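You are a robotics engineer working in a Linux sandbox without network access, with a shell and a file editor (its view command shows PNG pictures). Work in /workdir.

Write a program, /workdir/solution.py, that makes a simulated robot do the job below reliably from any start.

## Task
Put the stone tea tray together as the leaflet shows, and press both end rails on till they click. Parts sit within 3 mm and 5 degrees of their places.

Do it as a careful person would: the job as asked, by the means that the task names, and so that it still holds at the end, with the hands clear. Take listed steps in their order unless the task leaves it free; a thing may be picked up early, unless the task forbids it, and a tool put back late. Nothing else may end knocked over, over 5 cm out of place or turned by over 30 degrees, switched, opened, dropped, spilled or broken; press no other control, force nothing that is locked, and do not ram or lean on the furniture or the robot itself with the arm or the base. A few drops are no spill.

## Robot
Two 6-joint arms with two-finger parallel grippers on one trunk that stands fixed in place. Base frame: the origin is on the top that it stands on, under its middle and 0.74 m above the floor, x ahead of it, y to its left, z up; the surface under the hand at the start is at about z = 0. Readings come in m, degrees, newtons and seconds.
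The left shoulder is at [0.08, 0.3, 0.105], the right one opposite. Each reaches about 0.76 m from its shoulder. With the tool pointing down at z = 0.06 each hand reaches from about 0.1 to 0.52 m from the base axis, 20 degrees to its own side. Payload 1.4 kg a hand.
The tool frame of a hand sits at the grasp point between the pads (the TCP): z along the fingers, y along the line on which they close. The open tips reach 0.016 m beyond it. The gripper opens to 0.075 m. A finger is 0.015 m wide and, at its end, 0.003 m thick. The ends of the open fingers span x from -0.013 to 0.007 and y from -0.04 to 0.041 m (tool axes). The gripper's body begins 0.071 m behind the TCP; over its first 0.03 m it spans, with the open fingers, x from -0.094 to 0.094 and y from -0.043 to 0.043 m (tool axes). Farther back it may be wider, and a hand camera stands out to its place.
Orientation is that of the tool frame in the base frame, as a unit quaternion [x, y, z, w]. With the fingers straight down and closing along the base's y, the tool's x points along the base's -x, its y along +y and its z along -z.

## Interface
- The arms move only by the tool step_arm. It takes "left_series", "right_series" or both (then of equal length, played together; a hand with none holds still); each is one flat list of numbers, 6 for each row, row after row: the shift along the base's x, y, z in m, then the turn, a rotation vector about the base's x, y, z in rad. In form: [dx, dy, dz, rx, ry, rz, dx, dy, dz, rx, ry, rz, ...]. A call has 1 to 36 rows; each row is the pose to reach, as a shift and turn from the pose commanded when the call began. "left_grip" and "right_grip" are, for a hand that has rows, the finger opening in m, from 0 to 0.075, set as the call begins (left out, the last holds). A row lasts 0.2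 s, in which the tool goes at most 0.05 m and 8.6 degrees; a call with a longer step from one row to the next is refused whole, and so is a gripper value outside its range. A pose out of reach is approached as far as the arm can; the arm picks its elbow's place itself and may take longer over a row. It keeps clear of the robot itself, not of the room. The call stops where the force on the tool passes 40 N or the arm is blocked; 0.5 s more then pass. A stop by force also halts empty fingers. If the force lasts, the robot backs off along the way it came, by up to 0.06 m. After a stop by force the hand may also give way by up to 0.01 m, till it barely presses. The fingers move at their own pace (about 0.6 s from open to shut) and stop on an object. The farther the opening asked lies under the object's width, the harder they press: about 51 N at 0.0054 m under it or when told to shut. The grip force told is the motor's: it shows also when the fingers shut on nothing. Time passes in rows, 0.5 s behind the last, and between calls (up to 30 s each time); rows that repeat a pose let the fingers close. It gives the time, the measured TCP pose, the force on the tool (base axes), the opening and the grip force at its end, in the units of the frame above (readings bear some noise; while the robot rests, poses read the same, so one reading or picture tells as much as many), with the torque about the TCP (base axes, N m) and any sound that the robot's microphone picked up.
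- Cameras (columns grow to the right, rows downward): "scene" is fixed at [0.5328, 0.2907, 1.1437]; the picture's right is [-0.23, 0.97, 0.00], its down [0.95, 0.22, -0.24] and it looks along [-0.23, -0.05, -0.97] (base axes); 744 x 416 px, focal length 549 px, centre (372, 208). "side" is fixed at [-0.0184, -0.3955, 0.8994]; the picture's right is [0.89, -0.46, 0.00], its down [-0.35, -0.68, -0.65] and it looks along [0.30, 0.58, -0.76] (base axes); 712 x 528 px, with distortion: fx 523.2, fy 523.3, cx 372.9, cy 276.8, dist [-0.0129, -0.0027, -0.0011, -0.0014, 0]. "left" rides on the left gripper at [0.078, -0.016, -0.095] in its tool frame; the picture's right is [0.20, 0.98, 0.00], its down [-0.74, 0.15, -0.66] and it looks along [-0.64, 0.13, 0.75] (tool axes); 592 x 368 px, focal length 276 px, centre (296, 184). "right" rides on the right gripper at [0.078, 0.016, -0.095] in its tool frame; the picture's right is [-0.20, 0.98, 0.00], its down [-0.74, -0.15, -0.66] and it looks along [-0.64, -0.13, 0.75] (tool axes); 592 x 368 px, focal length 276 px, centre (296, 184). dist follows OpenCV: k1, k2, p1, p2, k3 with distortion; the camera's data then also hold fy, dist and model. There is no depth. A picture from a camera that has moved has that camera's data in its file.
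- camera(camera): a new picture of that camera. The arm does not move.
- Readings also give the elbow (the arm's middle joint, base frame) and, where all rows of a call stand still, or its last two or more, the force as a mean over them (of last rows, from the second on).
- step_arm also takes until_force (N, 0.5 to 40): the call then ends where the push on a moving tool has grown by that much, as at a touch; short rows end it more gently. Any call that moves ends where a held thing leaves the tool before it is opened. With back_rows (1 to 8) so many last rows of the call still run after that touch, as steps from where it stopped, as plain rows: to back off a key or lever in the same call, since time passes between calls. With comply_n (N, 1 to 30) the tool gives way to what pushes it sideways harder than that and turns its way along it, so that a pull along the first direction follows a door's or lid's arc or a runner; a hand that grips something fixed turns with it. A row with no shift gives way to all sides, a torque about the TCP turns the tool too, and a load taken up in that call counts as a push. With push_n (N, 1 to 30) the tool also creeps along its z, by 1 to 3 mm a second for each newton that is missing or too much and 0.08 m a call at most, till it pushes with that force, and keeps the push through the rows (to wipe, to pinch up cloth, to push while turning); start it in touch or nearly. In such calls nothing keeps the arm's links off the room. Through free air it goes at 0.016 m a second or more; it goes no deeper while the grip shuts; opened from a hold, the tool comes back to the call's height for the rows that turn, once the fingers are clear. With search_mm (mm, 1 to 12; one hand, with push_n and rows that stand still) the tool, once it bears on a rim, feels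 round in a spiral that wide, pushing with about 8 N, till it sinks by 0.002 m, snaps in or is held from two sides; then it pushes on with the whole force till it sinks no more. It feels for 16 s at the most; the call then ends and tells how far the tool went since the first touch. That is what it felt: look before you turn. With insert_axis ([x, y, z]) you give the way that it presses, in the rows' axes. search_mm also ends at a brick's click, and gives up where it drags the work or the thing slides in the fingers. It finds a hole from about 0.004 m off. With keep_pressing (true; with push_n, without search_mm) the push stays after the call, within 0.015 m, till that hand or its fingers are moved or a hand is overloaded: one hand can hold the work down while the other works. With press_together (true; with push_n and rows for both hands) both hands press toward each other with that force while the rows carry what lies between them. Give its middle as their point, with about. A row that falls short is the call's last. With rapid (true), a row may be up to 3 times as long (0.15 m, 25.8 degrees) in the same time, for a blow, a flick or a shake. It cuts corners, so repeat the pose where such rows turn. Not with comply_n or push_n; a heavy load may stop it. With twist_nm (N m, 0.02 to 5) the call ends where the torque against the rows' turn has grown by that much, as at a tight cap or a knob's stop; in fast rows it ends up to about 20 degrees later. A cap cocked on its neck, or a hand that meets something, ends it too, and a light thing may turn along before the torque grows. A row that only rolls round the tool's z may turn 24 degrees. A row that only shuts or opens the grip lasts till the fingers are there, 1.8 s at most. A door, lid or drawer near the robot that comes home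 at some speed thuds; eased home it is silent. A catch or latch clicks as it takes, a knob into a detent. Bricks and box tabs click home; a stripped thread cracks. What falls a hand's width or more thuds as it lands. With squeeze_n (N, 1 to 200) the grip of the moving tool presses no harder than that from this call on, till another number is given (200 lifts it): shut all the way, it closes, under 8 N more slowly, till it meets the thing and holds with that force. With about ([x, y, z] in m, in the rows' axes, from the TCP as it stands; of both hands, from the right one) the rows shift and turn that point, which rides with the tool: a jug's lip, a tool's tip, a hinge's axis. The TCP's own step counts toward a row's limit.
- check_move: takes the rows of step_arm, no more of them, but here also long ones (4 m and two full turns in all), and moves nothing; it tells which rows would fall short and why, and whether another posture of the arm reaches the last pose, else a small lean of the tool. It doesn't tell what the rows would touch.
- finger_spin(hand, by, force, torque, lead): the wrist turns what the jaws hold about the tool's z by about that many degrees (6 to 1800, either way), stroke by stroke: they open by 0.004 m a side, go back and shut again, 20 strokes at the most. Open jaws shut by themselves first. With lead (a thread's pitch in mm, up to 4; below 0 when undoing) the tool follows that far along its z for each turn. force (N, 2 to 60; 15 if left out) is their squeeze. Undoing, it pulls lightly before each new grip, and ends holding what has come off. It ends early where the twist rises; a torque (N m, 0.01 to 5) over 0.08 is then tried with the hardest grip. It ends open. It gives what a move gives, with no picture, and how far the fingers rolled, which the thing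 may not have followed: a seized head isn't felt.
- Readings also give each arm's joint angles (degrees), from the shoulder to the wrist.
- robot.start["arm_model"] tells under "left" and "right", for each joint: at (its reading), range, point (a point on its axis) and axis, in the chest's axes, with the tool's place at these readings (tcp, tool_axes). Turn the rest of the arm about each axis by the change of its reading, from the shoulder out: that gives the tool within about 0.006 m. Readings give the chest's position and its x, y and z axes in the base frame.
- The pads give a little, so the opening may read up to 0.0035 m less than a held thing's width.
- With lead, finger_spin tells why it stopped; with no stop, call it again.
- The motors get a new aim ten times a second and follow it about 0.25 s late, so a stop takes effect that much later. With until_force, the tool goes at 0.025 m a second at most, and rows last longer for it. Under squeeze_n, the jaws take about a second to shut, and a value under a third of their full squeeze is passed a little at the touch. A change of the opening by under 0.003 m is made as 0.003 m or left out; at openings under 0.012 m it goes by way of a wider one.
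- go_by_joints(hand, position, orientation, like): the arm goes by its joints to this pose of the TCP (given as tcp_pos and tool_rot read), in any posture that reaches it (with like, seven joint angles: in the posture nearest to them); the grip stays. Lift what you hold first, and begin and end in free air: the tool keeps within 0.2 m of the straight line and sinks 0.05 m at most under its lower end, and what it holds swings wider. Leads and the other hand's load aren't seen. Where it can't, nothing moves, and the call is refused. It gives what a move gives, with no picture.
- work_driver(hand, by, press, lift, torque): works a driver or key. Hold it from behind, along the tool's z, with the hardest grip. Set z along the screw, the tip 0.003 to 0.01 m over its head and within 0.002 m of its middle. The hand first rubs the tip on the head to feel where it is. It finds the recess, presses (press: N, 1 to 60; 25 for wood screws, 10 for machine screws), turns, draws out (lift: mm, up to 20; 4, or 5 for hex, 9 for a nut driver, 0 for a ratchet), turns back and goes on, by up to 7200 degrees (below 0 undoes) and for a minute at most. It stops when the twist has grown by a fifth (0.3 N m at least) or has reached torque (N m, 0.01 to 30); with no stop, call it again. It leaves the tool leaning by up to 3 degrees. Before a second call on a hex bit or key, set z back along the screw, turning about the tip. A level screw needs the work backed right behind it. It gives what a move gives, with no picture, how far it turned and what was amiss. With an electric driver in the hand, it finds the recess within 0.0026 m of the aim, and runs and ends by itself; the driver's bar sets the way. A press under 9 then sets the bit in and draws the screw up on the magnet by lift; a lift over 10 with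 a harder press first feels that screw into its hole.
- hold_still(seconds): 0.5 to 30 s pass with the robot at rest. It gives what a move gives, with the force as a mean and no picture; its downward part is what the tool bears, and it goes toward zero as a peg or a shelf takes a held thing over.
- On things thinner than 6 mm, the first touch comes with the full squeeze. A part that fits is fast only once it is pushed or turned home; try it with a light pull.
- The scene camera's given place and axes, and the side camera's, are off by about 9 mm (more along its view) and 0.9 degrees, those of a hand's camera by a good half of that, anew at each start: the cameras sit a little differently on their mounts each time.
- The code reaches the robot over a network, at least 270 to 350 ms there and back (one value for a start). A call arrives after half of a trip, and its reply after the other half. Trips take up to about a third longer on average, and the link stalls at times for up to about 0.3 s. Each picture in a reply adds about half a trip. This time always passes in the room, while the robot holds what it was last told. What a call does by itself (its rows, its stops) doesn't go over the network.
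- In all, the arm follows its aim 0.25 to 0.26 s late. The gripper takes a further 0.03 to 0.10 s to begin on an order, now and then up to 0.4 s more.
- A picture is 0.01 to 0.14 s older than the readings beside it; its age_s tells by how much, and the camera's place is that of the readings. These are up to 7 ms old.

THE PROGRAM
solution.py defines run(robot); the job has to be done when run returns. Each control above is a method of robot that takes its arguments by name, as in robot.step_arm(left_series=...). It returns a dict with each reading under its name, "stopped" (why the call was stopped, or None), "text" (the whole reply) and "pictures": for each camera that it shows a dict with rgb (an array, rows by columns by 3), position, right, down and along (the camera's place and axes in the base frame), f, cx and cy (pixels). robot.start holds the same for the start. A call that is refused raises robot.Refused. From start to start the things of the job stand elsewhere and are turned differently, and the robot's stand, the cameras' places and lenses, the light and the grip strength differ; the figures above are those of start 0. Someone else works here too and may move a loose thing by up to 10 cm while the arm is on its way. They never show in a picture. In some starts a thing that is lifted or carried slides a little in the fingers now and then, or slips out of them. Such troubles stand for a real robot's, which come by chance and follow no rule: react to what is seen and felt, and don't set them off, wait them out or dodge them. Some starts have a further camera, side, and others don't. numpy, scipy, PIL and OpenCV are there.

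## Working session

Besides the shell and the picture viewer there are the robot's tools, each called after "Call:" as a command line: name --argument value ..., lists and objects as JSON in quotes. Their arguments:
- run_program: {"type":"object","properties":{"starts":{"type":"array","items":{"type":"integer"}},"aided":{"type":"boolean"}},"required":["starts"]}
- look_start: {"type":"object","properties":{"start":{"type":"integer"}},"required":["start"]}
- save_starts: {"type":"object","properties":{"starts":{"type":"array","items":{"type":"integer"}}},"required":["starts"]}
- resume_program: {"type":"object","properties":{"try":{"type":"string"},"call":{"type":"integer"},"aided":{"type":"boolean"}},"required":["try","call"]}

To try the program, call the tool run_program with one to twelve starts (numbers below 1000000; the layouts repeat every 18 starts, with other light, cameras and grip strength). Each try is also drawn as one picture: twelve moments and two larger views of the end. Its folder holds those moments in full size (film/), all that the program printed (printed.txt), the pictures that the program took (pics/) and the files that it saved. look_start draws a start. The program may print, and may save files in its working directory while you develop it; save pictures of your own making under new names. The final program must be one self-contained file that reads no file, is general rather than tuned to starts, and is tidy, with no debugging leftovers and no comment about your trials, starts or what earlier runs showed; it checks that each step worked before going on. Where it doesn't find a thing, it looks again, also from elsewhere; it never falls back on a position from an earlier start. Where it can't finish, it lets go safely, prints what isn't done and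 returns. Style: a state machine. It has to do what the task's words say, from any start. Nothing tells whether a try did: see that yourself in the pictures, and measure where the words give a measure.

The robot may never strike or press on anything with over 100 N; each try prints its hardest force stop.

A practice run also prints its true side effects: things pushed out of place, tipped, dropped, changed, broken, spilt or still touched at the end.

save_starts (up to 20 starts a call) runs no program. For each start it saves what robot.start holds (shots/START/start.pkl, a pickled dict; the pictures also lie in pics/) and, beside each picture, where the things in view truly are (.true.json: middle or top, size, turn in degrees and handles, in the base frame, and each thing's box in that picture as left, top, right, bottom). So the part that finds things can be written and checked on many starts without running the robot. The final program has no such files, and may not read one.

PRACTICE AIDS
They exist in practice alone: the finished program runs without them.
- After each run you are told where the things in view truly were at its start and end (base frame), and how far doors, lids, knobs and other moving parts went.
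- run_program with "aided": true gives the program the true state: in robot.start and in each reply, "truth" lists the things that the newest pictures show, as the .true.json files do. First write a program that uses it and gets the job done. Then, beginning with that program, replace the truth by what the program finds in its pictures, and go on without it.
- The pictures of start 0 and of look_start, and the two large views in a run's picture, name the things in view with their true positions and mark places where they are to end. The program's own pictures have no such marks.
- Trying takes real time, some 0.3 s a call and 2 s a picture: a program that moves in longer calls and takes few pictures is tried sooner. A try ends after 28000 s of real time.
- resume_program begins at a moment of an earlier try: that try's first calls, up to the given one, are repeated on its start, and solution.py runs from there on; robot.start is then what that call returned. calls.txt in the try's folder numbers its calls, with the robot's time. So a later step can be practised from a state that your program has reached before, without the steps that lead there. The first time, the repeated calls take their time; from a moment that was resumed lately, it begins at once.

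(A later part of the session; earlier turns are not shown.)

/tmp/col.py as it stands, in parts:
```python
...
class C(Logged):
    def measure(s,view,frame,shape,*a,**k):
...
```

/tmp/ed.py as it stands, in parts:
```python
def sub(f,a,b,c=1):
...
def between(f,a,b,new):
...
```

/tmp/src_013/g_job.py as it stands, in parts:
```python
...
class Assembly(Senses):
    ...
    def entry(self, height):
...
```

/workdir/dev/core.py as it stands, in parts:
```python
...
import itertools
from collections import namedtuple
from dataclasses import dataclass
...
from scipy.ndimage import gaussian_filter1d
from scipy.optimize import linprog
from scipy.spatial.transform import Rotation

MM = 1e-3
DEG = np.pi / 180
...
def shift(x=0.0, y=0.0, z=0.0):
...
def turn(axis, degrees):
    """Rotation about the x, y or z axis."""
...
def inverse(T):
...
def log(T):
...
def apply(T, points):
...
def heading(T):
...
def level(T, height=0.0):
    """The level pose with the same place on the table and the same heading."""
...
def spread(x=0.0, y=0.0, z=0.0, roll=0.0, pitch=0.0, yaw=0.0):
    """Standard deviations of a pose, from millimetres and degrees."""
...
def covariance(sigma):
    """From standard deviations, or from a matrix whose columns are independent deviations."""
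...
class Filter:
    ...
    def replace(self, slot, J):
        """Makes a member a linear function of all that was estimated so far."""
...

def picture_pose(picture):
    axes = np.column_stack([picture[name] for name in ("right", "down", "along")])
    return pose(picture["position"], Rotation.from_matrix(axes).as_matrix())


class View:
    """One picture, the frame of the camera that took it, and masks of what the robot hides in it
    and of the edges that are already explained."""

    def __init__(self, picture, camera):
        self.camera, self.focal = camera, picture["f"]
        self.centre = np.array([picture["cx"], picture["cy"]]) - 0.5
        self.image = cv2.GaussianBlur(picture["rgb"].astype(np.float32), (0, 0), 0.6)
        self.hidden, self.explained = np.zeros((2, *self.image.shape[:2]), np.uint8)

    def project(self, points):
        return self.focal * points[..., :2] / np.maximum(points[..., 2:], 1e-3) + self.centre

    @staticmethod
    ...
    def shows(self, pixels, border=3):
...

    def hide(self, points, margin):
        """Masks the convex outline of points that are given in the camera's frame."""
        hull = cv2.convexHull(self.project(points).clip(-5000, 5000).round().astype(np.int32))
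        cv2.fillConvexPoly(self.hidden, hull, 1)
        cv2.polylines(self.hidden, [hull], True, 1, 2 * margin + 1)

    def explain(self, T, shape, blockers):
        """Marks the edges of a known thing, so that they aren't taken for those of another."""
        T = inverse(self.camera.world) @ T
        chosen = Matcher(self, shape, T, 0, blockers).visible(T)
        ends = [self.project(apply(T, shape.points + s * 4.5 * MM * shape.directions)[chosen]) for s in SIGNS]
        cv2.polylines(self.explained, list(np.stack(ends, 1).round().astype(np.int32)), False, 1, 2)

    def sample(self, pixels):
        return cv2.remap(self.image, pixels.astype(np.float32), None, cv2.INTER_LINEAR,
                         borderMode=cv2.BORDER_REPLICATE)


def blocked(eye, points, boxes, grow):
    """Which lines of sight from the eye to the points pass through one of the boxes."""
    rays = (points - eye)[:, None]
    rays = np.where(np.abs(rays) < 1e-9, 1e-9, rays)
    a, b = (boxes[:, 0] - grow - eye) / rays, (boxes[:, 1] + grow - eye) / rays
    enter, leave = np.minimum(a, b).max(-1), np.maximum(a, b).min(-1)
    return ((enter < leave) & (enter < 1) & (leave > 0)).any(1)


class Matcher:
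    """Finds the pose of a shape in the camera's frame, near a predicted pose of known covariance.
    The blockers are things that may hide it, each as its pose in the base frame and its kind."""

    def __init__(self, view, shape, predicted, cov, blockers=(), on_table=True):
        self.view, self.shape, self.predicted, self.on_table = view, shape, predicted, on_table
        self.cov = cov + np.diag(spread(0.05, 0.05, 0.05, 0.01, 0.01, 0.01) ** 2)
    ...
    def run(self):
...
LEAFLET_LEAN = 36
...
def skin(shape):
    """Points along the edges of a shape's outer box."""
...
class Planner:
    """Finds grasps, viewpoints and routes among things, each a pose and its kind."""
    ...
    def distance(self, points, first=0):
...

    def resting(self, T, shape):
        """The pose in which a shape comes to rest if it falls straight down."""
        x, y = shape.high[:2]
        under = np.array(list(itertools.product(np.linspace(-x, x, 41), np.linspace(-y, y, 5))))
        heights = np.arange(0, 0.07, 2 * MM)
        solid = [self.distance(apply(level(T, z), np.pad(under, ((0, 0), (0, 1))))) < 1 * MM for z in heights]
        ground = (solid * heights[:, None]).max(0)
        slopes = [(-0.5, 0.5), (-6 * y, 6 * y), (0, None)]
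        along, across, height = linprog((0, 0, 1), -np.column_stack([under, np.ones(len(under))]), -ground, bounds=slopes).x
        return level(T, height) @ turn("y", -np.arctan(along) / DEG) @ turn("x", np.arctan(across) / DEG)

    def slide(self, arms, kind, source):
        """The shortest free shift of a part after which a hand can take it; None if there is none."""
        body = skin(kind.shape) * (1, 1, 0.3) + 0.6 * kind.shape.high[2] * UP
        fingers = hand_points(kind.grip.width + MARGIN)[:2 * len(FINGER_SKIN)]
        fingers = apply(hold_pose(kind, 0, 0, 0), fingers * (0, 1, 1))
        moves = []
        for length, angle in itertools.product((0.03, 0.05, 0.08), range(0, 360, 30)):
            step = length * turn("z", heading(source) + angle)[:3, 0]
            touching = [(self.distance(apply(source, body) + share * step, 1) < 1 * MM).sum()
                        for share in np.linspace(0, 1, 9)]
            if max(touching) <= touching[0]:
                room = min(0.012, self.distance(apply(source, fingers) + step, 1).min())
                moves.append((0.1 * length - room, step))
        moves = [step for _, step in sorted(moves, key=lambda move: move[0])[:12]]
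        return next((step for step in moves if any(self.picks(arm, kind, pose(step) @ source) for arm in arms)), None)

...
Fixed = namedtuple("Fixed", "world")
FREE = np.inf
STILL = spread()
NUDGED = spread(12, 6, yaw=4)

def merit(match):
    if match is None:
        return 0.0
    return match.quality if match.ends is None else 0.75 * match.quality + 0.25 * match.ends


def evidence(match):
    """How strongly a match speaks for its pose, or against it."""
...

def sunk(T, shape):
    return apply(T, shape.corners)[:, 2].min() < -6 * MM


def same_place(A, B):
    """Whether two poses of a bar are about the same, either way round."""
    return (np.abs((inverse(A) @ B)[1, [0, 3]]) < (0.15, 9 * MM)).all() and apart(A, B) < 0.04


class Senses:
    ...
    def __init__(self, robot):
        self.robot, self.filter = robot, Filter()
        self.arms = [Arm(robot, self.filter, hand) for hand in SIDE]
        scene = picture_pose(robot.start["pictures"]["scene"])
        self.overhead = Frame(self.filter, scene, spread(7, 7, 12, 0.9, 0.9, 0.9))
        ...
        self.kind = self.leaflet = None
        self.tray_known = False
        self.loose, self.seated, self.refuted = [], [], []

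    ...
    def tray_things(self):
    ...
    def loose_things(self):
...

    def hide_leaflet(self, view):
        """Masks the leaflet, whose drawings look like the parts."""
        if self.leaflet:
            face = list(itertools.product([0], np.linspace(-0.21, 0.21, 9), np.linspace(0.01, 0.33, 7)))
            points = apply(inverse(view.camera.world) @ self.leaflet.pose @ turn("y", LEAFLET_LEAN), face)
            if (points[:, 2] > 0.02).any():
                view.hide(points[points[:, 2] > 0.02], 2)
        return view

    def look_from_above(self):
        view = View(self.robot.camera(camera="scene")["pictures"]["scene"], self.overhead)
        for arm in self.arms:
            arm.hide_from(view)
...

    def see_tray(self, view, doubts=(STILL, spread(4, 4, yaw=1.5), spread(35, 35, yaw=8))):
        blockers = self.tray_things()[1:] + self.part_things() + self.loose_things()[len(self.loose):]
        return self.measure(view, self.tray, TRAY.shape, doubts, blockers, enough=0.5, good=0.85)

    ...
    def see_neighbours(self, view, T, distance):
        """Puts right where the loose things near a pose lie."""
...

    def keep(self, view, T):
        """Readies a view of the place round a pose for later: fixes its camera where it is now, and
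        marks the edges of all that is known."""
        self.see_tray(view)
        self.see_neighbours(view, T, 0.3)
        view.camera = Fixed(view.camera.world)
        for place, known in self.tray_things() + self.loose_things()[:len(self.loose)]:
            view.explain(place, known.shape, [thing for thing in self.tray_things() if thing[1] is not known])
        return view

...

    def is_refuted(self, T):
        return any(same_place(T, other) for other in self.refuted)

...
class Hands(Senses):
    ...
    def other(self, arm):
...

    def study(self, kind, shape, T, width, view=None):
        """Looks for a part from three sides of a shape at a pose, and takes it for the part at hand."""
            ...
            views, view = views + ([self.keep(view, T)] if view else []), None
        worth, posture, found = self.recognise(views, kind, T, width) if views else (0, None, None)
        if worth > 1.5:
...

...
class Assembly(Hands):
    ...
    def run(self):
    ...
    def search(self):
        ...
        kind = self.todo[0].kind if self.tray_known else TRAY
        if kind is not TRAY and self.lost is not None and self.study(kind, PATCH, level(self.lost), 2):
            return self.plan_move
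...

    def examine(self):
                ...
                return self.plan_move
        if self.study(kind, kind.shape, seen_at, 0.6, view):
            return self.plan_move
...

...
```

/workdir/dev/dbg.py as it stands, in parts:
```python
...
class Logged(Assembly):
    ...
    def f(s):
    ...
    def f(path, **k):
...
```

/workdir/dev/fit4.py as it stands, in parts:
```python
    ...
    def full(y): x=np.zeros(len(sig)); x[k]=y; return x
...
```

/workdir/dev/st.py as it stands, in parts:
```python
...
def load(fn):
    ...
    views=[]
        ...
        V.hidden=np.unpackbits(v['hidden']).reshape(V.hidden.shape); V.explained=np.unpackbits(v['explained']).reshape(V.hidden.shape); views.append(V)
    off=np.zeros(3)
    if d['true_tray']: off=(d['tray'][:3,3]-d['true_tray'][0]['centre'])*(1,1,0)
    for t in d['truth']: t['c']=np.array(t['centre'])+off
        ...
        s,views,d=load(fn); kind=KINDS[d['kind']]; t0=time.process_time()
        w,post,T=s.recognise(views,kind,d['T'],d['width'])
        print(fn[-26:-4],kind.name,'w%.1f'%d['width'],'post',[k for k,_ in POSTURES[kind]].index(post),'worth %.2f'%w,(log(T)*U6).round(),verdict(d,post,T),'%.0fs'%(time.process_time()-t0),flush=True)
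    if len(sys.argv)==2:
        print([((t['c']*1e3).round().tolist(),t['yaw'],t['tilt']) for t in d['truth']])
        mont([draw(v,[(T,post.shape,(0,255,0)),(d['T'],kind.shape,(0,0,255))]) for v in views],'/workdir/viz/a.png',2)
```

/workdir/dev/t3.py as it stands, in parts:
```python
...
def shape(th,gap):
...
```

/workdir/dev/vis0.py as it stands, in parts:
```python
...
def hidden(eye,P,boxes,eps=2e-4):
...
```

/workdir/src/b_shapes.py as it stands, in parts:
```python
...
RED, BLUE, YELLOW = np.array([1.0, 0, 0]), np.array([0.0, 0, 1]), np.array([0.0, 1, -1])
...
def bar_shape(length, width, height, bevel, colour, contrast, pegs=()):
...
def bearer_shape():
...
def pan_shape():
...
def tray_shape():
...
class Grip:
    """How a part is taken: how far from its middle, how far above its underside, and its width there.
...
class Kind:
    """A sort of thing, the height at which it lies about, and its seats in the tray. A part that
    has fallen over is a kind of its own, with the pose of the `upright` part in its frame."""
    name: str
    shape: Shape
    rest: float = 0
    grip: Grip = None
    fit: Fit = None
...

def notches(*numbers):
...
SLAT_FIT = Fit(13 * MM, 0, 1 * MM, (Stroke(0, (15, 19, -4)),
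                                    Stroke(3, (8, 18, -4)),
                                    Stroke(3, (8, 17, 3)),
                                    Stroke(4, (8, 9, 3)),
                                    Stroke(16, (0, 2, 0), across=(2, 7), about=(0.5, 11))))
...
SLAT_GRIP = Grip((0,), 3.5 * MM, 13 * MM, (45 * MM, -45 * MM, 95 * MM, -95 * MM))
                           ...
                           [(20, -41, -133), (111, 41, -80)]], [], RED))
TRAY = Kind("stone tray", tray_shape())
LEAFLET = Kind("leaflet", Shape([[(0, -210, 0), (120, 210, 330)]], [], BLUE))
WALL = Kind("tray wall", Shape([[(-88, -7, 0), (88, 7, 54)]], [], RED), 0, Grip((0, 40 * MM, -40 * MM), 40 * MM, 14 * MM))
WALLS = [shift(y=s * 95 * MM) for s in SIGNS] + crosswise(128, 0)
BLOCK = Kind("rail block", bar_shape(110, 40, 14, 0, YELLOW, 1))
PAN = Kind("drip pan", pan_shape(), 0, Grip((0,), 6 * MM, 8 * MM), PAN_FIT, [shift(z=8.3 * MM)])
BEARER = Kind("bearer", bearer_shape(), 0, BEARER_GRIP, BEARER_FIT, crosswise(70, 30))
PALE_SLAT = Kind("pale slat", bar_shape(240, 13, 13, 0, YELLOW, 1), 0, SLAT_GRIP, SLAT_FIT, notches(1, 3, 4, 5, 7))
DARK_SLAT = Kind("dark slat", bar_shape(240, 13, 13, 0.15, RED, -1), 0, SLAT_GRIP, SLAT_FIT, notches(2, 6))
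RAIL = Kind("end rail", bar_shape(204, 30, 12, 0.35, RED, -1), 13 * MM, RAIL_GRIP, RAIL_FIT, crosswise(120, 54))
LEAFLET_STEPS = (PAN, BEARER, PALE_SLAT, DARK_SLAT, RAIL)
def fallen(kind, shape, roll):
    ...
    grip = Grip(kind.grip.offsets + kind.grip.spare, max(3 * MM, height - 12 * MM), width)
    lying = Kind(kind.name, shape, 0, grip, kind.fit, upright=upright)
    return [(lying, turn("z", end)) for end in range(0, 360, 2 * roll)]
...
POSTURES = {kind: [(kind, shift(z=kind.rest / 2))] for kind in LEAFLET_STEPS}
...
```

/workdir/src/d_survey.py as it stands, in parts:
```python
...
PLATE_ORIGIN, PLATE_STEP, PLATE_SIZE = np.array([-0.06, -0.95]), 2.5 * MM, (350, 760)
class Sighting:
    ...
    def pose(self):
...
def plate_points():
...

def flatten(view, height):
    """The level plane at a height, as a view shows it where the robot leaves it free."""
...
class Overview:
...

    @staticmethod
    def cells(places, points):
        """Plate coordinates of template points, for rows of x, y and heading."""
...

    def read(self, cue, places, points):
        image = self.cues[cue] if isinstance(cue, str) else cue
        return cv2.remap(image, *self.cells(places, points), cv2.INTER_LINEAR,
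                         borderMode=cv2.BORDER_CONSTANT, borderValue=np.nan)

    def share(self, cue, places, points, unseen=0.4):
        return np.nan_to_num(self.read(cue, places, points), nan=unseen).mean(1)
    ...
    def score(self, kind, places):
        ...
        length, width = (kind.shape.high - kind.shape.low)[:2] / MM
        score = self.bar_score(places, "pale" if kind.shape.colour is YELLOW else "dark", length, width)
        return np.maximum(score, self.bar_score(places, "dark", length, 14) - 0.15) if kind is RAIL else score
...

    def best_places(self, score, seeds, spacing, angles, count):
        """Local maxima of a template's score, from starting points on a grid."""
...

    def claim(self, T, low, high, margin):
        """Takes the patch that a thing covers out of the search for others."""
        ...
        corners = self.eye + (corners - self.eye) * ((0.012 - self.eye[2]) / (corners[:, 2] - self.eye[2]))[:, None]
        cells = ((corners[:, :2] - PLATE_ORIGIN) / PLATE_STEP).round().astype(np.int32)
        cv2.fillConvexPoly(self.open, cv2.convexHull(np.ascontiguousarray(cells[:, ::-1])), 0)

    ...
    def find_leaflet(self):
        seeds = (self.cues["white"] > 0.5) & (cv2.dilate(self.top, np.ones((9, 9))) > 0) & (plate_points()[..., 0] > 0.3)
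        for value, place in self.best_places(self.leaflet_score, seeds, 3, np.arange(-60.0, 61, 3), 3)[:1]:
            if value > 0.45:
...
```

View /workdir/viz/a.png

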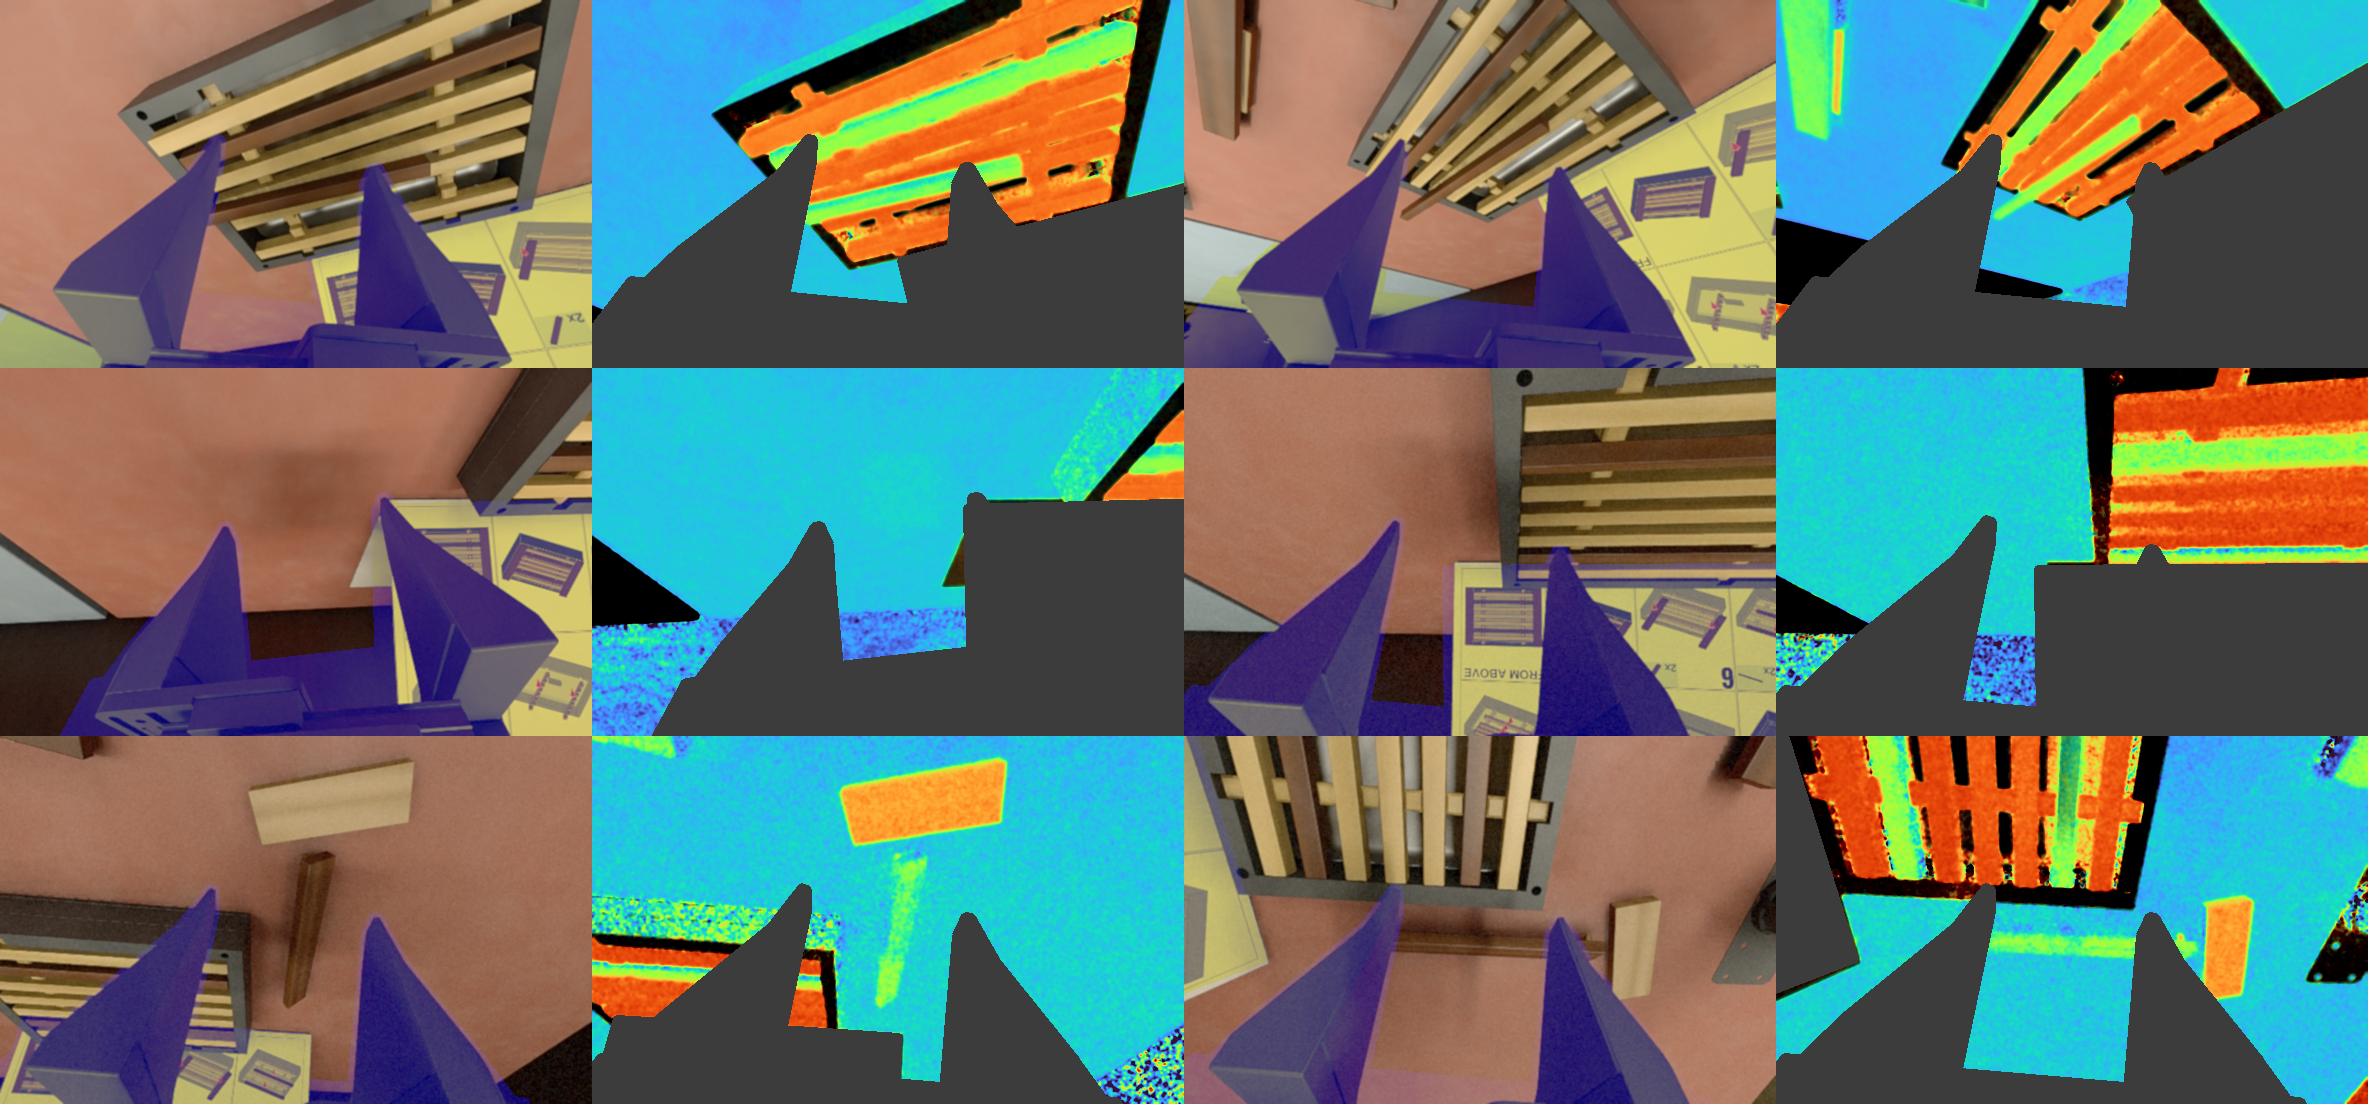

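```bash
cd /workdir && cp -r src /tmp/src_031 && cat /tmp/ed.py && cat dev/build.sh && cat > /tmp/e5.py <<'EOF'
exec(open('/tmp/ed.py').read())
# ---- kinds get a material
sub('b_shapes','''    name: str
    shape: Shape
    rest: float = 0''','''    name: str
    shape: Shape
    material: str = None
    rest: float = 0''')
sub('b_shapes','TRAY = Kind("stone tray", tray_shape())','TRAY = Kind("stone tray", tray_shape(), "grey")')
sub('b_shapes','[], RED), 0, Grip((0, 40 * MM, -40 * MM), 40 * MM, 14 * MM))','[], RED),\n            grip=Grip((0, 40 * MM, -40 * MM), 40 * MM, 14 * MM))')
sub('b_shapes','bar_shape(110, 40, 14, 0, YELLOW, 1))','bar_shape(110, 40, 14, 0, YELLOW, 1), "pale")')
sub('b_shapes','pan_shape(), 0,','pan_shape(), "grey", 0,')
sub('b_shapes','bearer_shape(), 0,','bearer_shape(), "pale", 0,')
sub('b_shapes','bar_shape(240, 13, 13, 0, YELLOW, 1), 0, SLAT_GRIP, SLAT_FIT, notches(1, 3, 4, 5, 7))','bar_shape(240, 13, 13, 0, YELLOW, 1), "pale", 0, SLAT_GRIP, SLAT_FIT,\n                 notches(1, 3, 4, 5, 7))')
sub('b_shapes','bar_shape(240, 13, 13, 0.15, RED, -1), 0,','bar_shape(240, 13, 13, 0.15, RED, -1), "dark", 0,')
sub('b_shapes','bar_shape(204, 30, 12, 0.35, RED, -1), 13 * MM,','bar_shape(204, 30, 12, 0.35, RED, -1), "dark", 13 * MM,')
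sub('b_shapes','Kind(kind.name, shape, 0, grip,','Kind(kind.name, shape, kind.material, 0, grip,')
# ---- view
between('c_vision','    def hide(self, points, margin):','    def explain(self','''    def paint(self, mask, points, margin, value=1):
        """Fills the convex outline of points that are given in the camera's frame."""
        points = points[points[:, 2] > 0.01]
        if len(points):
            hull = cv2.convexHull(self.project(points).clip(-5000, 5000).round().astype(np.int32))
            cv2.fillConvexPoly(mask, hull, value)
            cv2.polylines(mask, [hull], True, value, 2 * margin + 1)

    def hide(self, points, margin):
        self.paint(self.hidden, points, margin)

''')
sub('c_vision','''                         borderMode=cv2.BORDER_REPLICATE)
''','''                         borderMode=cv2.BORDER_REPLICATE)

    def colours_at(self, points):
        """The colours at those points of the base frame that are in sight."""
        pixels = self.project(apply(inverse(self.camera.world), points))
        return self.sample(pixels[None])[0][self.shows(pixels)]

    def likeness(self, material):
        """How much each pixel looks like a material, from -1 to 1; the table's hue lies below both woods'."""
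        red, green, blue = (cv2.GaussianBlur(self.image, (0, 0), 1) * self.grey[1] / self.grey).transpose(2, 0, 1)
        tinted = ((red - blue) / (red + blue + 6) - 0.13) / 0.05
        if material == "grey":
            return (-tinted).clip(-1, 1).astype(np.float32)
        low, high = {"dark": (0.26, 0.48), "pale": (0.5, 0.85)}[material]
        hue = (green - blue) / np.maximum(red - blue, 1)
        likeness = np.minimum(tinted, np.minimum(hue - low, high - hue) / 0.05).clip(-1, 1).astype(np.float32)
        return cv2.morphologyEx(likeness, cv2.MORPH_OPEN, np.ones((3, 3)))
''')
sub('c_vision','''    and of the edges that are already explained."""

    def __init__(self, picture, camera):
        self.camera, self.focal = camera, picture["f"]''','''    and of the edges that are already explained; `grey` is the colour that the camera gives stone."""

    def __init__(self, picture, camera):
        self.camera, self.focal, self.grey = camera, picture["f"], np.array([1.08, 1, 0.85])''')
# ---- plate helpers become functions
sub('d_survey','''def flatten(view, height):''','''def paint_plate(plate, corners, value):
    cells = ((corners[:, :2] - PLATE_ORIGIN) / PLATE_STEP).round().astype(np.int32)
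    cv2.fillConvexPoly(plate, cv2.convexHull(np.ascontiguousarray(cells[:, ::-1])), value)


def read_plate(plate, places, points):
    """The values under a template's points, for each row of x, y and heading."""
    cos, sin = np.cos(places[:, 2:] * DEG), np.sin(places[:, 2:] * DEG)
    x = places[:, :1] + cos * points[:, 0] - sin * points[:, 1] - PLATE_ORIGIN[0]
    y = places[:, 1:2] + sin * points[:, 0] + cos * points[:, 1] - PLATE_ORIGIN[1]
    return cv2.remap(plate, (y / PLATE_STEP).astype(np.float32), (x / PLATE_STEP).astype(np.float32),
                     cv2.INTER_LINEAR, borderMode=cv2.BORDER_CONSTANT, borderValue=np.nan)


def best_places(score, seeds, spacing, angles, count):
    """Local maxima of a template's score, from starting points on a grid."""
    centres = plate_points()[::spacing, ::spacing][seeds[::spacing, ::spacing]]
    if not len(centres):
        return []
    rough = np.array([score(np.column_stack([centres, np.full(len(centres), a)])) for a in angles])
    places, values = np.column_stack([centres, angles[rough.argmax(0)]]), rough.max(0)
    random, found = np.random.default_rng(0), []
    while len(found) < count and values.max() > 0.1:
        place = start = places[values.argmax()]
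        for scale in (2, 1, 0.5, 0.3):
            moves = random.normal(size=(300, 3)) * (5 * MM, 2 * MM, 1) * scale
            moves[:, :2] = moves[:, :2] @ turn("z", place[2])[:2, :2].T
            tries = np.vstack([place, place + moves])
            place = tries[score(tries).argmax()]
        found.append((score(place[None])[0], place))
        offsets = (places[:, :2] - start[:2]) @ turn("z", place[2])[:2, :2]
        values[(np.abs(offsets) < (0.06, 0.012)).all(1)] = 0
    return sorted(found, key=lambda entry: -entry[0])


def flatten(view, height):''')
between('d_survey','    @staticmethod\n    def cells(','    def share(','''    def read(self, cue, places, points):
        return read_plate(self.cues[cue] if isinstance(cue, str) else cue, places, points)

''')
between('d_survey','    def best_places(self,','    def claim(','')
sub('d_survey','''        cells = ((corners[:, :2] - PLATE_ORIGIN) / PLATE_STEP).round().astype(np.int32)
        cv2.fillConvexPoly(self.open, cv2.convexHull(np.ascontiguousarray(cells[:, ::-1])), 0)''','''        paint_plate(self.open, corners, 0)''')
s=open('/workdir/src/d_survey.py').read().replace('self.best_places(','best_places(').replace('"pale" if kind.shape.colour is YELLOW else "dark"','kind.material'); open('/workdir/src/d_survey.py','w').write(s)
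between('f_plan','    def resting(self','    def slide(','')
sub('a_geom','from scipy.optimize import linprog\n','')
# ---- the study
between('g_senses','def merit(match):','def same_place(','')
sub('c_vision','''def picture_pose(picture):''','''def merit(match):
    if match is None:
        return 0.0
    return match.quality if match.ends is None else 0.75 * match.quality + 0.25 * match.ends


def picture_pose(picture):''')
sub('g_senses','def same_place(','''def sunk(T, shape):
    return apply(T, shape.corners)[:, 2].min() < -6 * MM


def same_place(''')
between('g_senses','    def keep(self','    def is_refuted(','''    def keep(self, view, T):
        """Readies a view of the place round a pose for a later study, by fixing its camera where it is now."""
        self.see_tray(view)
        self.see_neighbours(view, T, 0.3)
        view.grey = np.median(self.greys[view.camera] or [view.grey], axis=0)
        view.camera = Fixed(view.camera.world)
        return view

''')
sub('g_senses','''        return self.measure(view, self.tray, TRAY.shape, doubts, blockers, enough=0.5, good=0.85)''','''        match = self.measure(view, self.tray, TRAY.shape, doubts, blockers, enough=0.5, good=0.85)
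        if match:
            self.greys[view.camera] += list(view.colours_at(apply(self.tray.world, RIM)))
        return match''')
sub('g_senses','self.loose, self.seated, self.refuted = [], [], []','self.loose, self.seated, self.refuted, self.greys = [], [], [], defaultdict(list)')
sub('g_senses','FREE = np.inf\n','RIM = np.array(list(itertools.product(range(-50, 51, 25), (-95, 95), [54]))) * MM\nFREE = np.inf\n')
sub('a_geom','from collections import namedtuple','from collections import defaultdict, namedtuple')
between('g_senses','    def hide_leaflet(','    def look_from_above(','''    def hide_leaflet(self, view):
        """Masks the leaflet, whose drawings look like the parts, as far as the tray isn't in front of it."""
        if self.leaflet:
            to_camera, mask = inverse(view.camera.world), np.zeros_like(view.hidden)
            face = list(itertools.product([0], np.linspace(-0.21, 0.21, 9), np.linspace(0.01, 0.33, 7)))
            view.paint(mask, apply(to_camera @ self.leaflet.pose @ turn("y", LEAFLET_LEAN), face), 2)
            if self.tray_known:
                view.paint(mask, apply(to_camera @ self.tray.world, skin(TRAY.shape)), 2, 0)
            view.hidden |= mask
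        return view

''')
sub('h_job','''        worth, posture, found = self.recognise(views, kind, T, width) if views else (0, None, None)''','''        known = self.tray_things() + self.loose_things()[:len(self.loose)]
        worth, posture, found = Study(views, kind, known).recognise(T, radius) if views else (0, None, None)''')
sub('h_job','def study(self, kind, shape, T, width, view=None):','def study(self, kind, shape, T, radius, view=None):')
sub('h_job','level(self.lost), 2)','level(self.lost), 0.2)')
sub('h_job','seen_at, 0.6, view)','seen_at, 0.12, view)')
open('/workdir/src/fa_study.py','w').write('''

# ---------------------------------------------------------------- finding a stray part

def slope(stations, ground):
    """The slopes of a beam that is laid on each of some profiles, with its middle at station zero."""
    half = len(stations) // 2
    near, far = stations[:half, None], stations[half:]
    slopes = (ground[:, None, half:] - ground[:, :half, None]) / (far - near)
    middles = (ground[:, :half, None] - slopes * near).reshape(len(ground), -1)
    return slopes.reshape(len(ground), -1)[np.arange(len(ground)), middles.argmax(1)]


def body(shape):
    """Points inside a shape, at half its height."""
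    return np.array(list(itertools.product(np.linspace(-0.97, 0.97, 14), (-0.5, 0, 0.5), [0.5]))) * shape.high


def pegs_shown(view, T, shape):
    """How many pegs of a shape stand out as pale spots, less half the number of those that should but don't."""
    T, count = inverse(view.camera.world) @ T, 0.0
    for peg in shape.pegs[~blocked(inverse(T)[:3, 3], shape.pegs, shape.boxes, 0)]:
        pixels = view.project(apply(T, peg + np.arange(-12, 13, 2)[:, None] * (MM, 0, 0)))
        if view.shows(pixels).all():
            red, green, blue = np.log(view.sample(pixels[None])[0] + 3).T
            pale = 2 * green - red - blue
            count += 1 if pale[4:9].max() > max(pale[:3].mean(), pale[-3:].mean()) + 0.1 else -0.5
    return count


class Study:
    """Finds a part that may lie in any posture, on the table or on other things, in a few views:
    by its colour first and then by its edges. What the known things explain doesn't count."""

    def __init__(self, views, kind, known):
        self.views, self.kind, self.known = views, kind, known
        self.ground, self.colours = np.zeros(PLATE_SIZE, np.float32), []
        tops = [apply(T, list(itertools.product(*box.T[:2], box[1:, 2]))) for T, thing in known for box in thing.shape.boxes]
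        for top in sorted(tops, key=lambda top: top[:, 2].mean()):
            paint_plate(self.ground, top, top[:, 2].mean())
        for view in views:
            most = np.ones(view.hidden.shape, np.float32)
            for T, thing in known:
                view.explain(T, thing.shape, [other for other in known if other[0] is not T])
                if thing.material == kind.material:
                    view.paint(most, apply(inverse(view.camera.world) @ T, skin(thing.shape)), 2, 0)
            self.colours.append(np.minimum(view.likeness(kind.material), most) * (view.hidden == 0))

    def resting(self, places, shape):
        """The poses in which a shape comes to rest if it falls straight down, for rows of x, y and heading."""
        xs, ys = np.linspace(-1, 1, 22) * shape.high[0], np.linspace(-1, 1, 4) * shape.high[1]
        ground = read_plate(self.ground, places, np.array(list(itertools.product(xs, ys))))
        ground = np.nan_to_num(ground).reshape(len(places), len(xs), len(ys))
        along = slope(xs, ground.max(2)).clip(-0.5, 0.5)
        ground = ground - along[:, None, None] * xs[:, None]
        across = slope(ys, ground.max(1)).clip(6 * ys[0], 6 * ys[-1])
        angles = np.column_stack([places[:, 2] * DEG, -np.arctan(along), np.arctan(across)])
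        poses = np.tile(np.eye(4), (len(places), 1, 1))
        poses[:, :3, :3], poses[:, :2, 3] = Rotation.from_euler("ZYX", angles).as_matrix(), places[:, :2]
        poses[:, 2, 3] = (ground - across[:, None, None] * ys).max((1, 2))
        return poses

    def colour_score(self, poses, shape):
        """How much of the part's colour the views show at each of some poses, from -1 to 1."""
        total, points = 0, body(shape)
        for view, colour in zip(self.views, self.colours):
            seen = inverse(view.camera.world) @ poses
            pixels = view.project(points @ seen[:, :3, :3].transpose(0, 2, 1) + seen[:, None, :3, 3])
            total += cv2.remap(colour, pixels.astype(np.float32), None, cv2.INTER_LINEAR).mean(1)
        return total / len(self.views)

    def edge_score(self, shape, T):
        """Matches a shape in one view after another, each narrowing the doubt for the next; gives
        how strongly they speak for it or against it, and its pose."""
        views = sorted(self.views, key=lambda view: -len(view.colours_at(apply(T, body(shape)))))
        cov, worth = covariance(spread(9, 7, 6, 6, 3, 3)), {}
        for view in [*views, views[0]][:2 * len(views) - 1]:
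            match = Matcher(view, shape, inverse(view.camera.world) @ T, cov, self.known, False).run()
            if merit(match) > 0.4:
                T = view.camera.world @ match.pose
                cov = np.linalg.inv(np.linalg.inv(cov) + match.rows.T @ match.rows)
                cov += covariance(spread(1, 1, 1, 1, 0.3, 0.3))
            worth[view] = (merit(match) - 0.5) * match.count ** 0.5 if match else 0
        return np.mean(list(worth.values())), T

    def recognise(self, T, radius):
        """The best find within a radius of a pose: its worth, the kind that it is as it lies, and its pose."""
        kind, planner, trials = self.kind, Planner(self.known), [(0, None, None)]

        def score(places):
            far = np.linalg.norm(places[:, :2] - T[:2, 3], axis=1) / radius
            return 1 + self.colour_score(self.resting(places, kind.shape) @ POSTURES[kind][0][1], kind.shape) - 0.1 * far

        seeds = np.linalg.norm(plate_points() - T[:2, 3], axis=-1) < radius
        for _, place in best_places(score, seeds, 3, np.arange(0, 180, 4.0), 5):
            for (posture, rest), slide in itertools.product(POSTURES[kind], (0, 25, -25)):
                seed = self.resting(place[None], posture.shape)[0] @ shift(slide * MM) @ rest
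                worth, found = self.edge_score(posture.shape, seed)
                worth += 0.6 * np.mean([pegs_shown(view, found, posture.shape) for view in self.views])
                worth += 4 * self.colour_score(found[None], posture.shape)[0] + 0.2 * (posture is kind)
                if (planner.distance(apply(found, body(posture.shape))) > 0).mean() > 0.8:
                    trials.append((worth, posture, found))
        return max(trials, key=lambda trial: trial[0])
''')
EOF
python3 /tmp/e5.py; ls src
```

```text
def sub(f,a,b,c=1):
    s=open('/workdir/src/'+f).read(); assert a in s,(f,a); open('/workdir/src/'+f,'w').write(s.replace(a,b,c))
def between(f,a,b,new):
    s=open('/workdir/src/'+f).read(); i=s.index(a); j=s.index(b,i) if b else len(s); open('/workdir/src/'+f,'w').write(s[:i]+new+s[j:])
#!/bin/bash
cd /workdir; cat src/[a-z]_*.py > dev/core.py
if [ "$1" = final ]; then cp dev/core.py solution.py; elif [ -n "$1" ]; then cat dev/core.py "$@" > solution.py; fi
a_geom.py
b_shapes.py
c_vision.py
d_survey.py
e_arm.py
f_plan.py
g_senses.py
h_job.pyTraceback (most recent call last):
  File "/tmp/e5.py", line 3, in <module>
    sub('b_shapes','''    name: str
    ~~~^^^^^^^^^^^^^^^^^^^^^^^^^^^^
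        shape: Shape
        ^^^^^^^^^^^^
    ...<2 lines>...
        material: str = None
        ^^^^^^^^^^^^^^^^^^^^
        rest: float = 0''')
        ^^^^^^^^^^^^^^^^^^^
  File "<string>", line 2, in sub
FileNotFoundError: [Errno 2] No such file or directory: '/workdir/src/b_shapes'
```

```bash
cd /workdir && cat > /tmp/ed.py <<'EOF'
def _p(f): return '/workdir/src/'+(f if f.endswith('.py') else f+'.py')
def sub(f,a,b,c=1):
    s=open(_p(f)).read(); assert a in s,(f,a); open(_p(f),'w').write(s.replace(a,b,c))
def between(f,a,b,new):
    s=open(_p(f)).read(); i=s.index(a); j=s.index(b,i) if b else len(s); open(_p(f),'w').write(s[:i]+new+s[j:])
EOF
sed -i 's#src/\[a-z\]_\*.py#src/*.py#' dev/build.sh; python3 /tmp/e5.py && mv src/fa_study.py src/g_a_study.py && dev/build.sh && python3 - <<'EOF'
s=open('/workdir/dev/st.py').read()
s=s.replace("    off=np.zeros(3)\n","""    g=[c for V in views for c in V.colours_at(apply(d['tray'],RIM))]
    for V,v in zip(views,d['views']):
        V.explained[:]=0
        if 'grey' in v: V.grey=v['grey']
        elif len(g)>3: V.grey=np.median(g,0)
    off=np.zeros(3)
""")
s=s.replace("        w,post,T=s.recognise(views,kind,d['T'],d['width'])\n","""        S=Study(views,kind,s.tray_things()+s.loose_things()[:len(s.loose)]); w,post,T=S.recognise(d['T'],{2:.2,.6:.12}.get(d['width'],d['width']))
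        if post is None: print(fn[-26:-4],kind.name,'none'); post,T=kind,d['T']; continue
""").replace("'worth %.2f'%w,","'worth %.2f'%w,'col %.2f'%S.colour_score(T[None],post.shape)[0],")
s=s.replace("for v in views],'/workdir/viz/a.png',2)","for v in views]+[cv2.cvtColor(((c+1)*127).astype('u1'),cv2.COLOR_GRAY2BGR) for c in S.colours],'/workdir/viz/a.png',len(views))")
open('/workdir/dev/st.py','w').write(s)
EOF
ls runs/031*/study_*.pkl | sort -V > /tmp/l.txt; (python3 dev/st.py $(sed -n '1~2p' /tmp/l.txt) > /tmp/o1.txt 2>&1 & python3 dev/st.py $(sed -n '2~2p' /tmp/l.txt) > /tmp/o2.txt 2>&1; wait); cat /tmp/o1.txt /tmp/o2.txt | sed 's/^.*start//' | sort -V
```

```text
41/study_63 drip pan w0.6 post 0 worth 2.11 col 0.54 [448. 332.  38.   5.  48. 147.] err [26. 31. -2.] tilt 22 3s
41/study_167 bearer w0.6 post 1 worth 9.00 col 0.85 [425. 404.  -0.   0.   0. 164.] err [-0.  1.  0.] tilt 90 22s
41/study_304 pale slat w2.0 post 0 worth 5.41 col 0.70 [377. 115.  56.   1.   0. 121.] err [-1.  1.  0.] tilt 8 3s
41/study_501 pale slat w2.0 post 0 worth 4.36 col 0.28 [413. 105.  55.  -3.  -2.  85.] err [-1.  0. -0.] tilt 0 3s
41/study_608 dark slat w2.0 post 0 worth 5.67 col 0.80 [393. 105.  56.  -4.  -6.  87.] err [ 3. -0. -1.] tilt 0 3s
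41/study_939 end rail w0.6 post 0 worth 6.74 col 0.71 [216.  -1.  10.  -0.  -1.  90.] err [-3. -4. -4.] tilt 0 19s
44/study_63 drip pan w2.0 post 0 worth 2.03 col 0.56 [457. 339.  41.  23.  37. 146.] err [ 29.  63. -25.] tilt 0 6s
44/study_114 bearer w2.0 post 0 worth 8.11 col 0.77 [ 420.  181.   38.   25.   -1. -172.] err [0. 1. 1.] tilt 16 16s
44/study_256 pale slat w0.6 post 0 worth 6.29 col 0.65 [370.  45.  54.  -1.  -2. 150.] err [-1.  1.  1.] tilt 0 4s
44/study_336 pale slat w0.6 post 0 worth 5.88 col 0.62 [368.  41.  54.  -0.  -0. 149.] err [-1. -0.  0.] tilt 0 4s
44/study_378 pale slat w2.0 post 0 worth 3.06 col 0.23 [368.  40.  55.  -1.  -4. 150.] err [-1. -2. -1.] tilt 0 3s
44/study_409 pale slat w2.0 post 0 worth 2.98 col 0.27 [369.  41.  54.   0.  -0. 150.] err [0. 0. 0.] tilt 0 3s
44/study_471 pale slat w0.6 post 0 worth 0.22 col -0.02 [623.  51.  27.  17.  -0. 169.] err [249.  57. -23.] tilt 0 3s
44/study_483 pale slat w0.6 post 0 worth 6.56 col 0.72 [368.  41.  54.  -1.  -2. 150.] err [-1.  0.  0.] tilt 0 4s
44/study_548 pale slat w0.6 post 0 worth 6.52 col 0.70 [368.  41.  54.  -1.  -2. 150.] err [-1. -1.  0.] tilt 0 4s
44/study_579 pale slat w0.6 post 0 worth 1.60 col 0.30 [397.  25.  55.  11.  -4. 142.] err [33.  4. -6.] tilt 0 4s
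44/study_589 pale slat none
44/study_624 pale slat w0.6 post 0 worth 4.92 col 0.42 [368.  41.  55.  -1.  -1. 150.] err [-1. -1. -0.] tilt 0 3s
44/study_634 pale slat w0.6 post 0 worth 0.01 col -0.04 [566.  66.  32.  23.  -2. 147.] err [183. -12. -44.] tilt 90 3s
44/study_671 pale slat w0.6 post 0 worth 4.12 col 0.42 [368.  41.  54.   0.  -1. 150.] err [-0. -1.  0.] tilt 0 3s
47/study_66 drip pan w2.0 post 0 worth 0.82 col 0.31 [435. 287.  61. -14.  31.  59.] err [-31.  -6. -24.] tilt 0 3s
47/study_124 bearer w2.0 post 1 worth 5.82 col 0.77 [406. 223.  54. -32.   0.  -1.] err [-0. -0. -0.] tilt 52 18s
47/study_219 bearer w0.6 post 1 worth 8.63 col 0.66 [346. 555.   0.   3.  -0. -10.] err [ 0. -1. -0.] tilt 90 20s
47/study_369 pale slat w2.0 post 0 worth 5.15 col 0.72 [378. 100.  42.  10.  28.  79.] err [-0.  1.  1.] tilt 36 4s
47/study_589 dark slat w0.6 post 0 worth 7.44 col 0.78 [252. -73.   0.  -0.  -0.  49.] err [ 2. -0.  0.] tilt 0 3s
47/study_670 dark slat w0.6 post 0 worth 0.25 col -0.02 [652.   4.  14.  -1.   5.  -4.] err [-210.  141.    9.] tilt 0 1s
47/study_680 dark slat w0.6 post 0 worth 0.36 col -0.05 [611. 285.   5.   2.  -0. 126.] err [ -9. 201.  34.] tilt 0 1s
47/study_690 dark slat w2.0 post 0 worth 5.07 col 0.80 [359. 157.  47.   2.   1.  89.] err [ 2.  3. -4.] tilt 56 3s
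47/study_710 dark slat w2.0 post 0 worth 0.58 col -0.09 [344. 165.  49.   1.   1.  89.] err [ -6. -11.  -5.] tilt 42 2s
47/study_727 dark slat w2.0 post 0 worth 5.11 col 0.89 [359. 161.  43.   2.   2.  90.] err [-1.  4. -0.] tilt 52 3s
47/study_743 dark slat w2.0 post 0 worth 4.52 col 0.96 [354. 160.  48.   1.   2.  88.] err [ 0. -1. -4.] tilt 52 4s
47/study_753 dark slat w0.6 post 0 worth 0.64 col -0.08 [714. 332.  -1.   0.  12. 165.] err [207. 237.  12.] tilt 0 1s
47/study_765 dark slat w2.0 post 0 worth 4.05 col 0.73 [355. 163.  50.   3.   4.  89.] err [-3. -1. -6.] tilt 52 4s
47/study_882 end rail w2.0 post 0 worth 7.38 col 0.82 [334. 348.   8. -39.   1.  -1.] err [-0. -1. -5.] tilt 41 15s
47/study_900 end rail w2.0 post 0 worth 7.42 col 0.79 [320. 332.   9.   7.  57. 157.] err [-0.  1. -5.] tilt 41 15s
47/study_987 end rail w0.6 post 0 worth 5.59 col 0.37 [259.  40.  10.   0.  -1. 130.] err [-0. -0. -4.] tilt 0 14s
50/study_66 drip pan w2.0 post 0 worth 3.74 col -0.04 [361. 188.  55.  -0.   1. 179.] err [-1.  1.  1.] tilt 0 4s
50/study_95 drip pan w2.0 post 0 worth 1.64 col -0.10 [380. 188.  55.   0.   0. 179.] err [18.  1.  0.] tilt 0 4s
50/study_184 bearer w0.6 post 1 worth 8.91 col 0.76 [401. 322.  -0.   1.   1. 159.] err [-3.  1.  0.] tilt 90 21s
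50/study_317 pale slat w2.0 post 0 worth 5.91 col 0.66 [367.  77.  54.  -2.   1. 111.] err [-0.  2.  1.] tilt 2 3s
50/study_372 pale slat w2.0 post 0 worth 3.76 col 0.21 [359. 129.  54.  -0.  -0. 156.] err [1. 1. 1.] tilt 0 3s
50/study_798 end rail w0.6 post 0 worth 5.50 col 0.50 [174.  10.   9.  32.  30.  83.] err [ 2.  1. -5.] tilt 41 14s
```

```bash
cd /workdir && for f in 41/study_63 50/study_95 47/study_710; do python3 dev/st.py runs/031_start$f.pkl; cp viz/a.png /tmp/$(echo $f|tr / _).png; done; python3 -c "
import cv2,numpy as np
cv2.imwrite('/workdir/viz/a.png',cv2.resize(np.vstack([cv2.imread('/tmp/%s.png'%n) for n in ('41_study_63','50_study_95','47_study_710')]),None,fx=.7,fy=.7,interpolation=cv2.INTER_AREA))"
```

```text
s/031_start41/study_63 drip pan w0.6 post 0 worth 2.11 col 0.54 [448. 332.  38.   5.  48. 147.] err [26. 31. -2.] tilt 22 3s
[([413.0, 324.0, 60.0], -35.0, 22)]
s/031_start50/study_95 drip pan w2.0 post 0 worth 1.64 col -0.10 [380. 188.  55.   0.   0. 179.] err [18.  1.  0.] tilt 0 4s
[([362.0, 187.0, 65.0], -1.0, 0)]
/031_start47/study_710 dark slat w2.0 post 0 worth 0.58 col -0.09 [344. 165.  49.   1.   1.  89.] err [ -6. -11.  -5.] tilt 42 2s
[([454.0, 159.0, 48.0], 89.0, 0), ([355.0, 159.0, 50.0], 89.0, 42)]
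```

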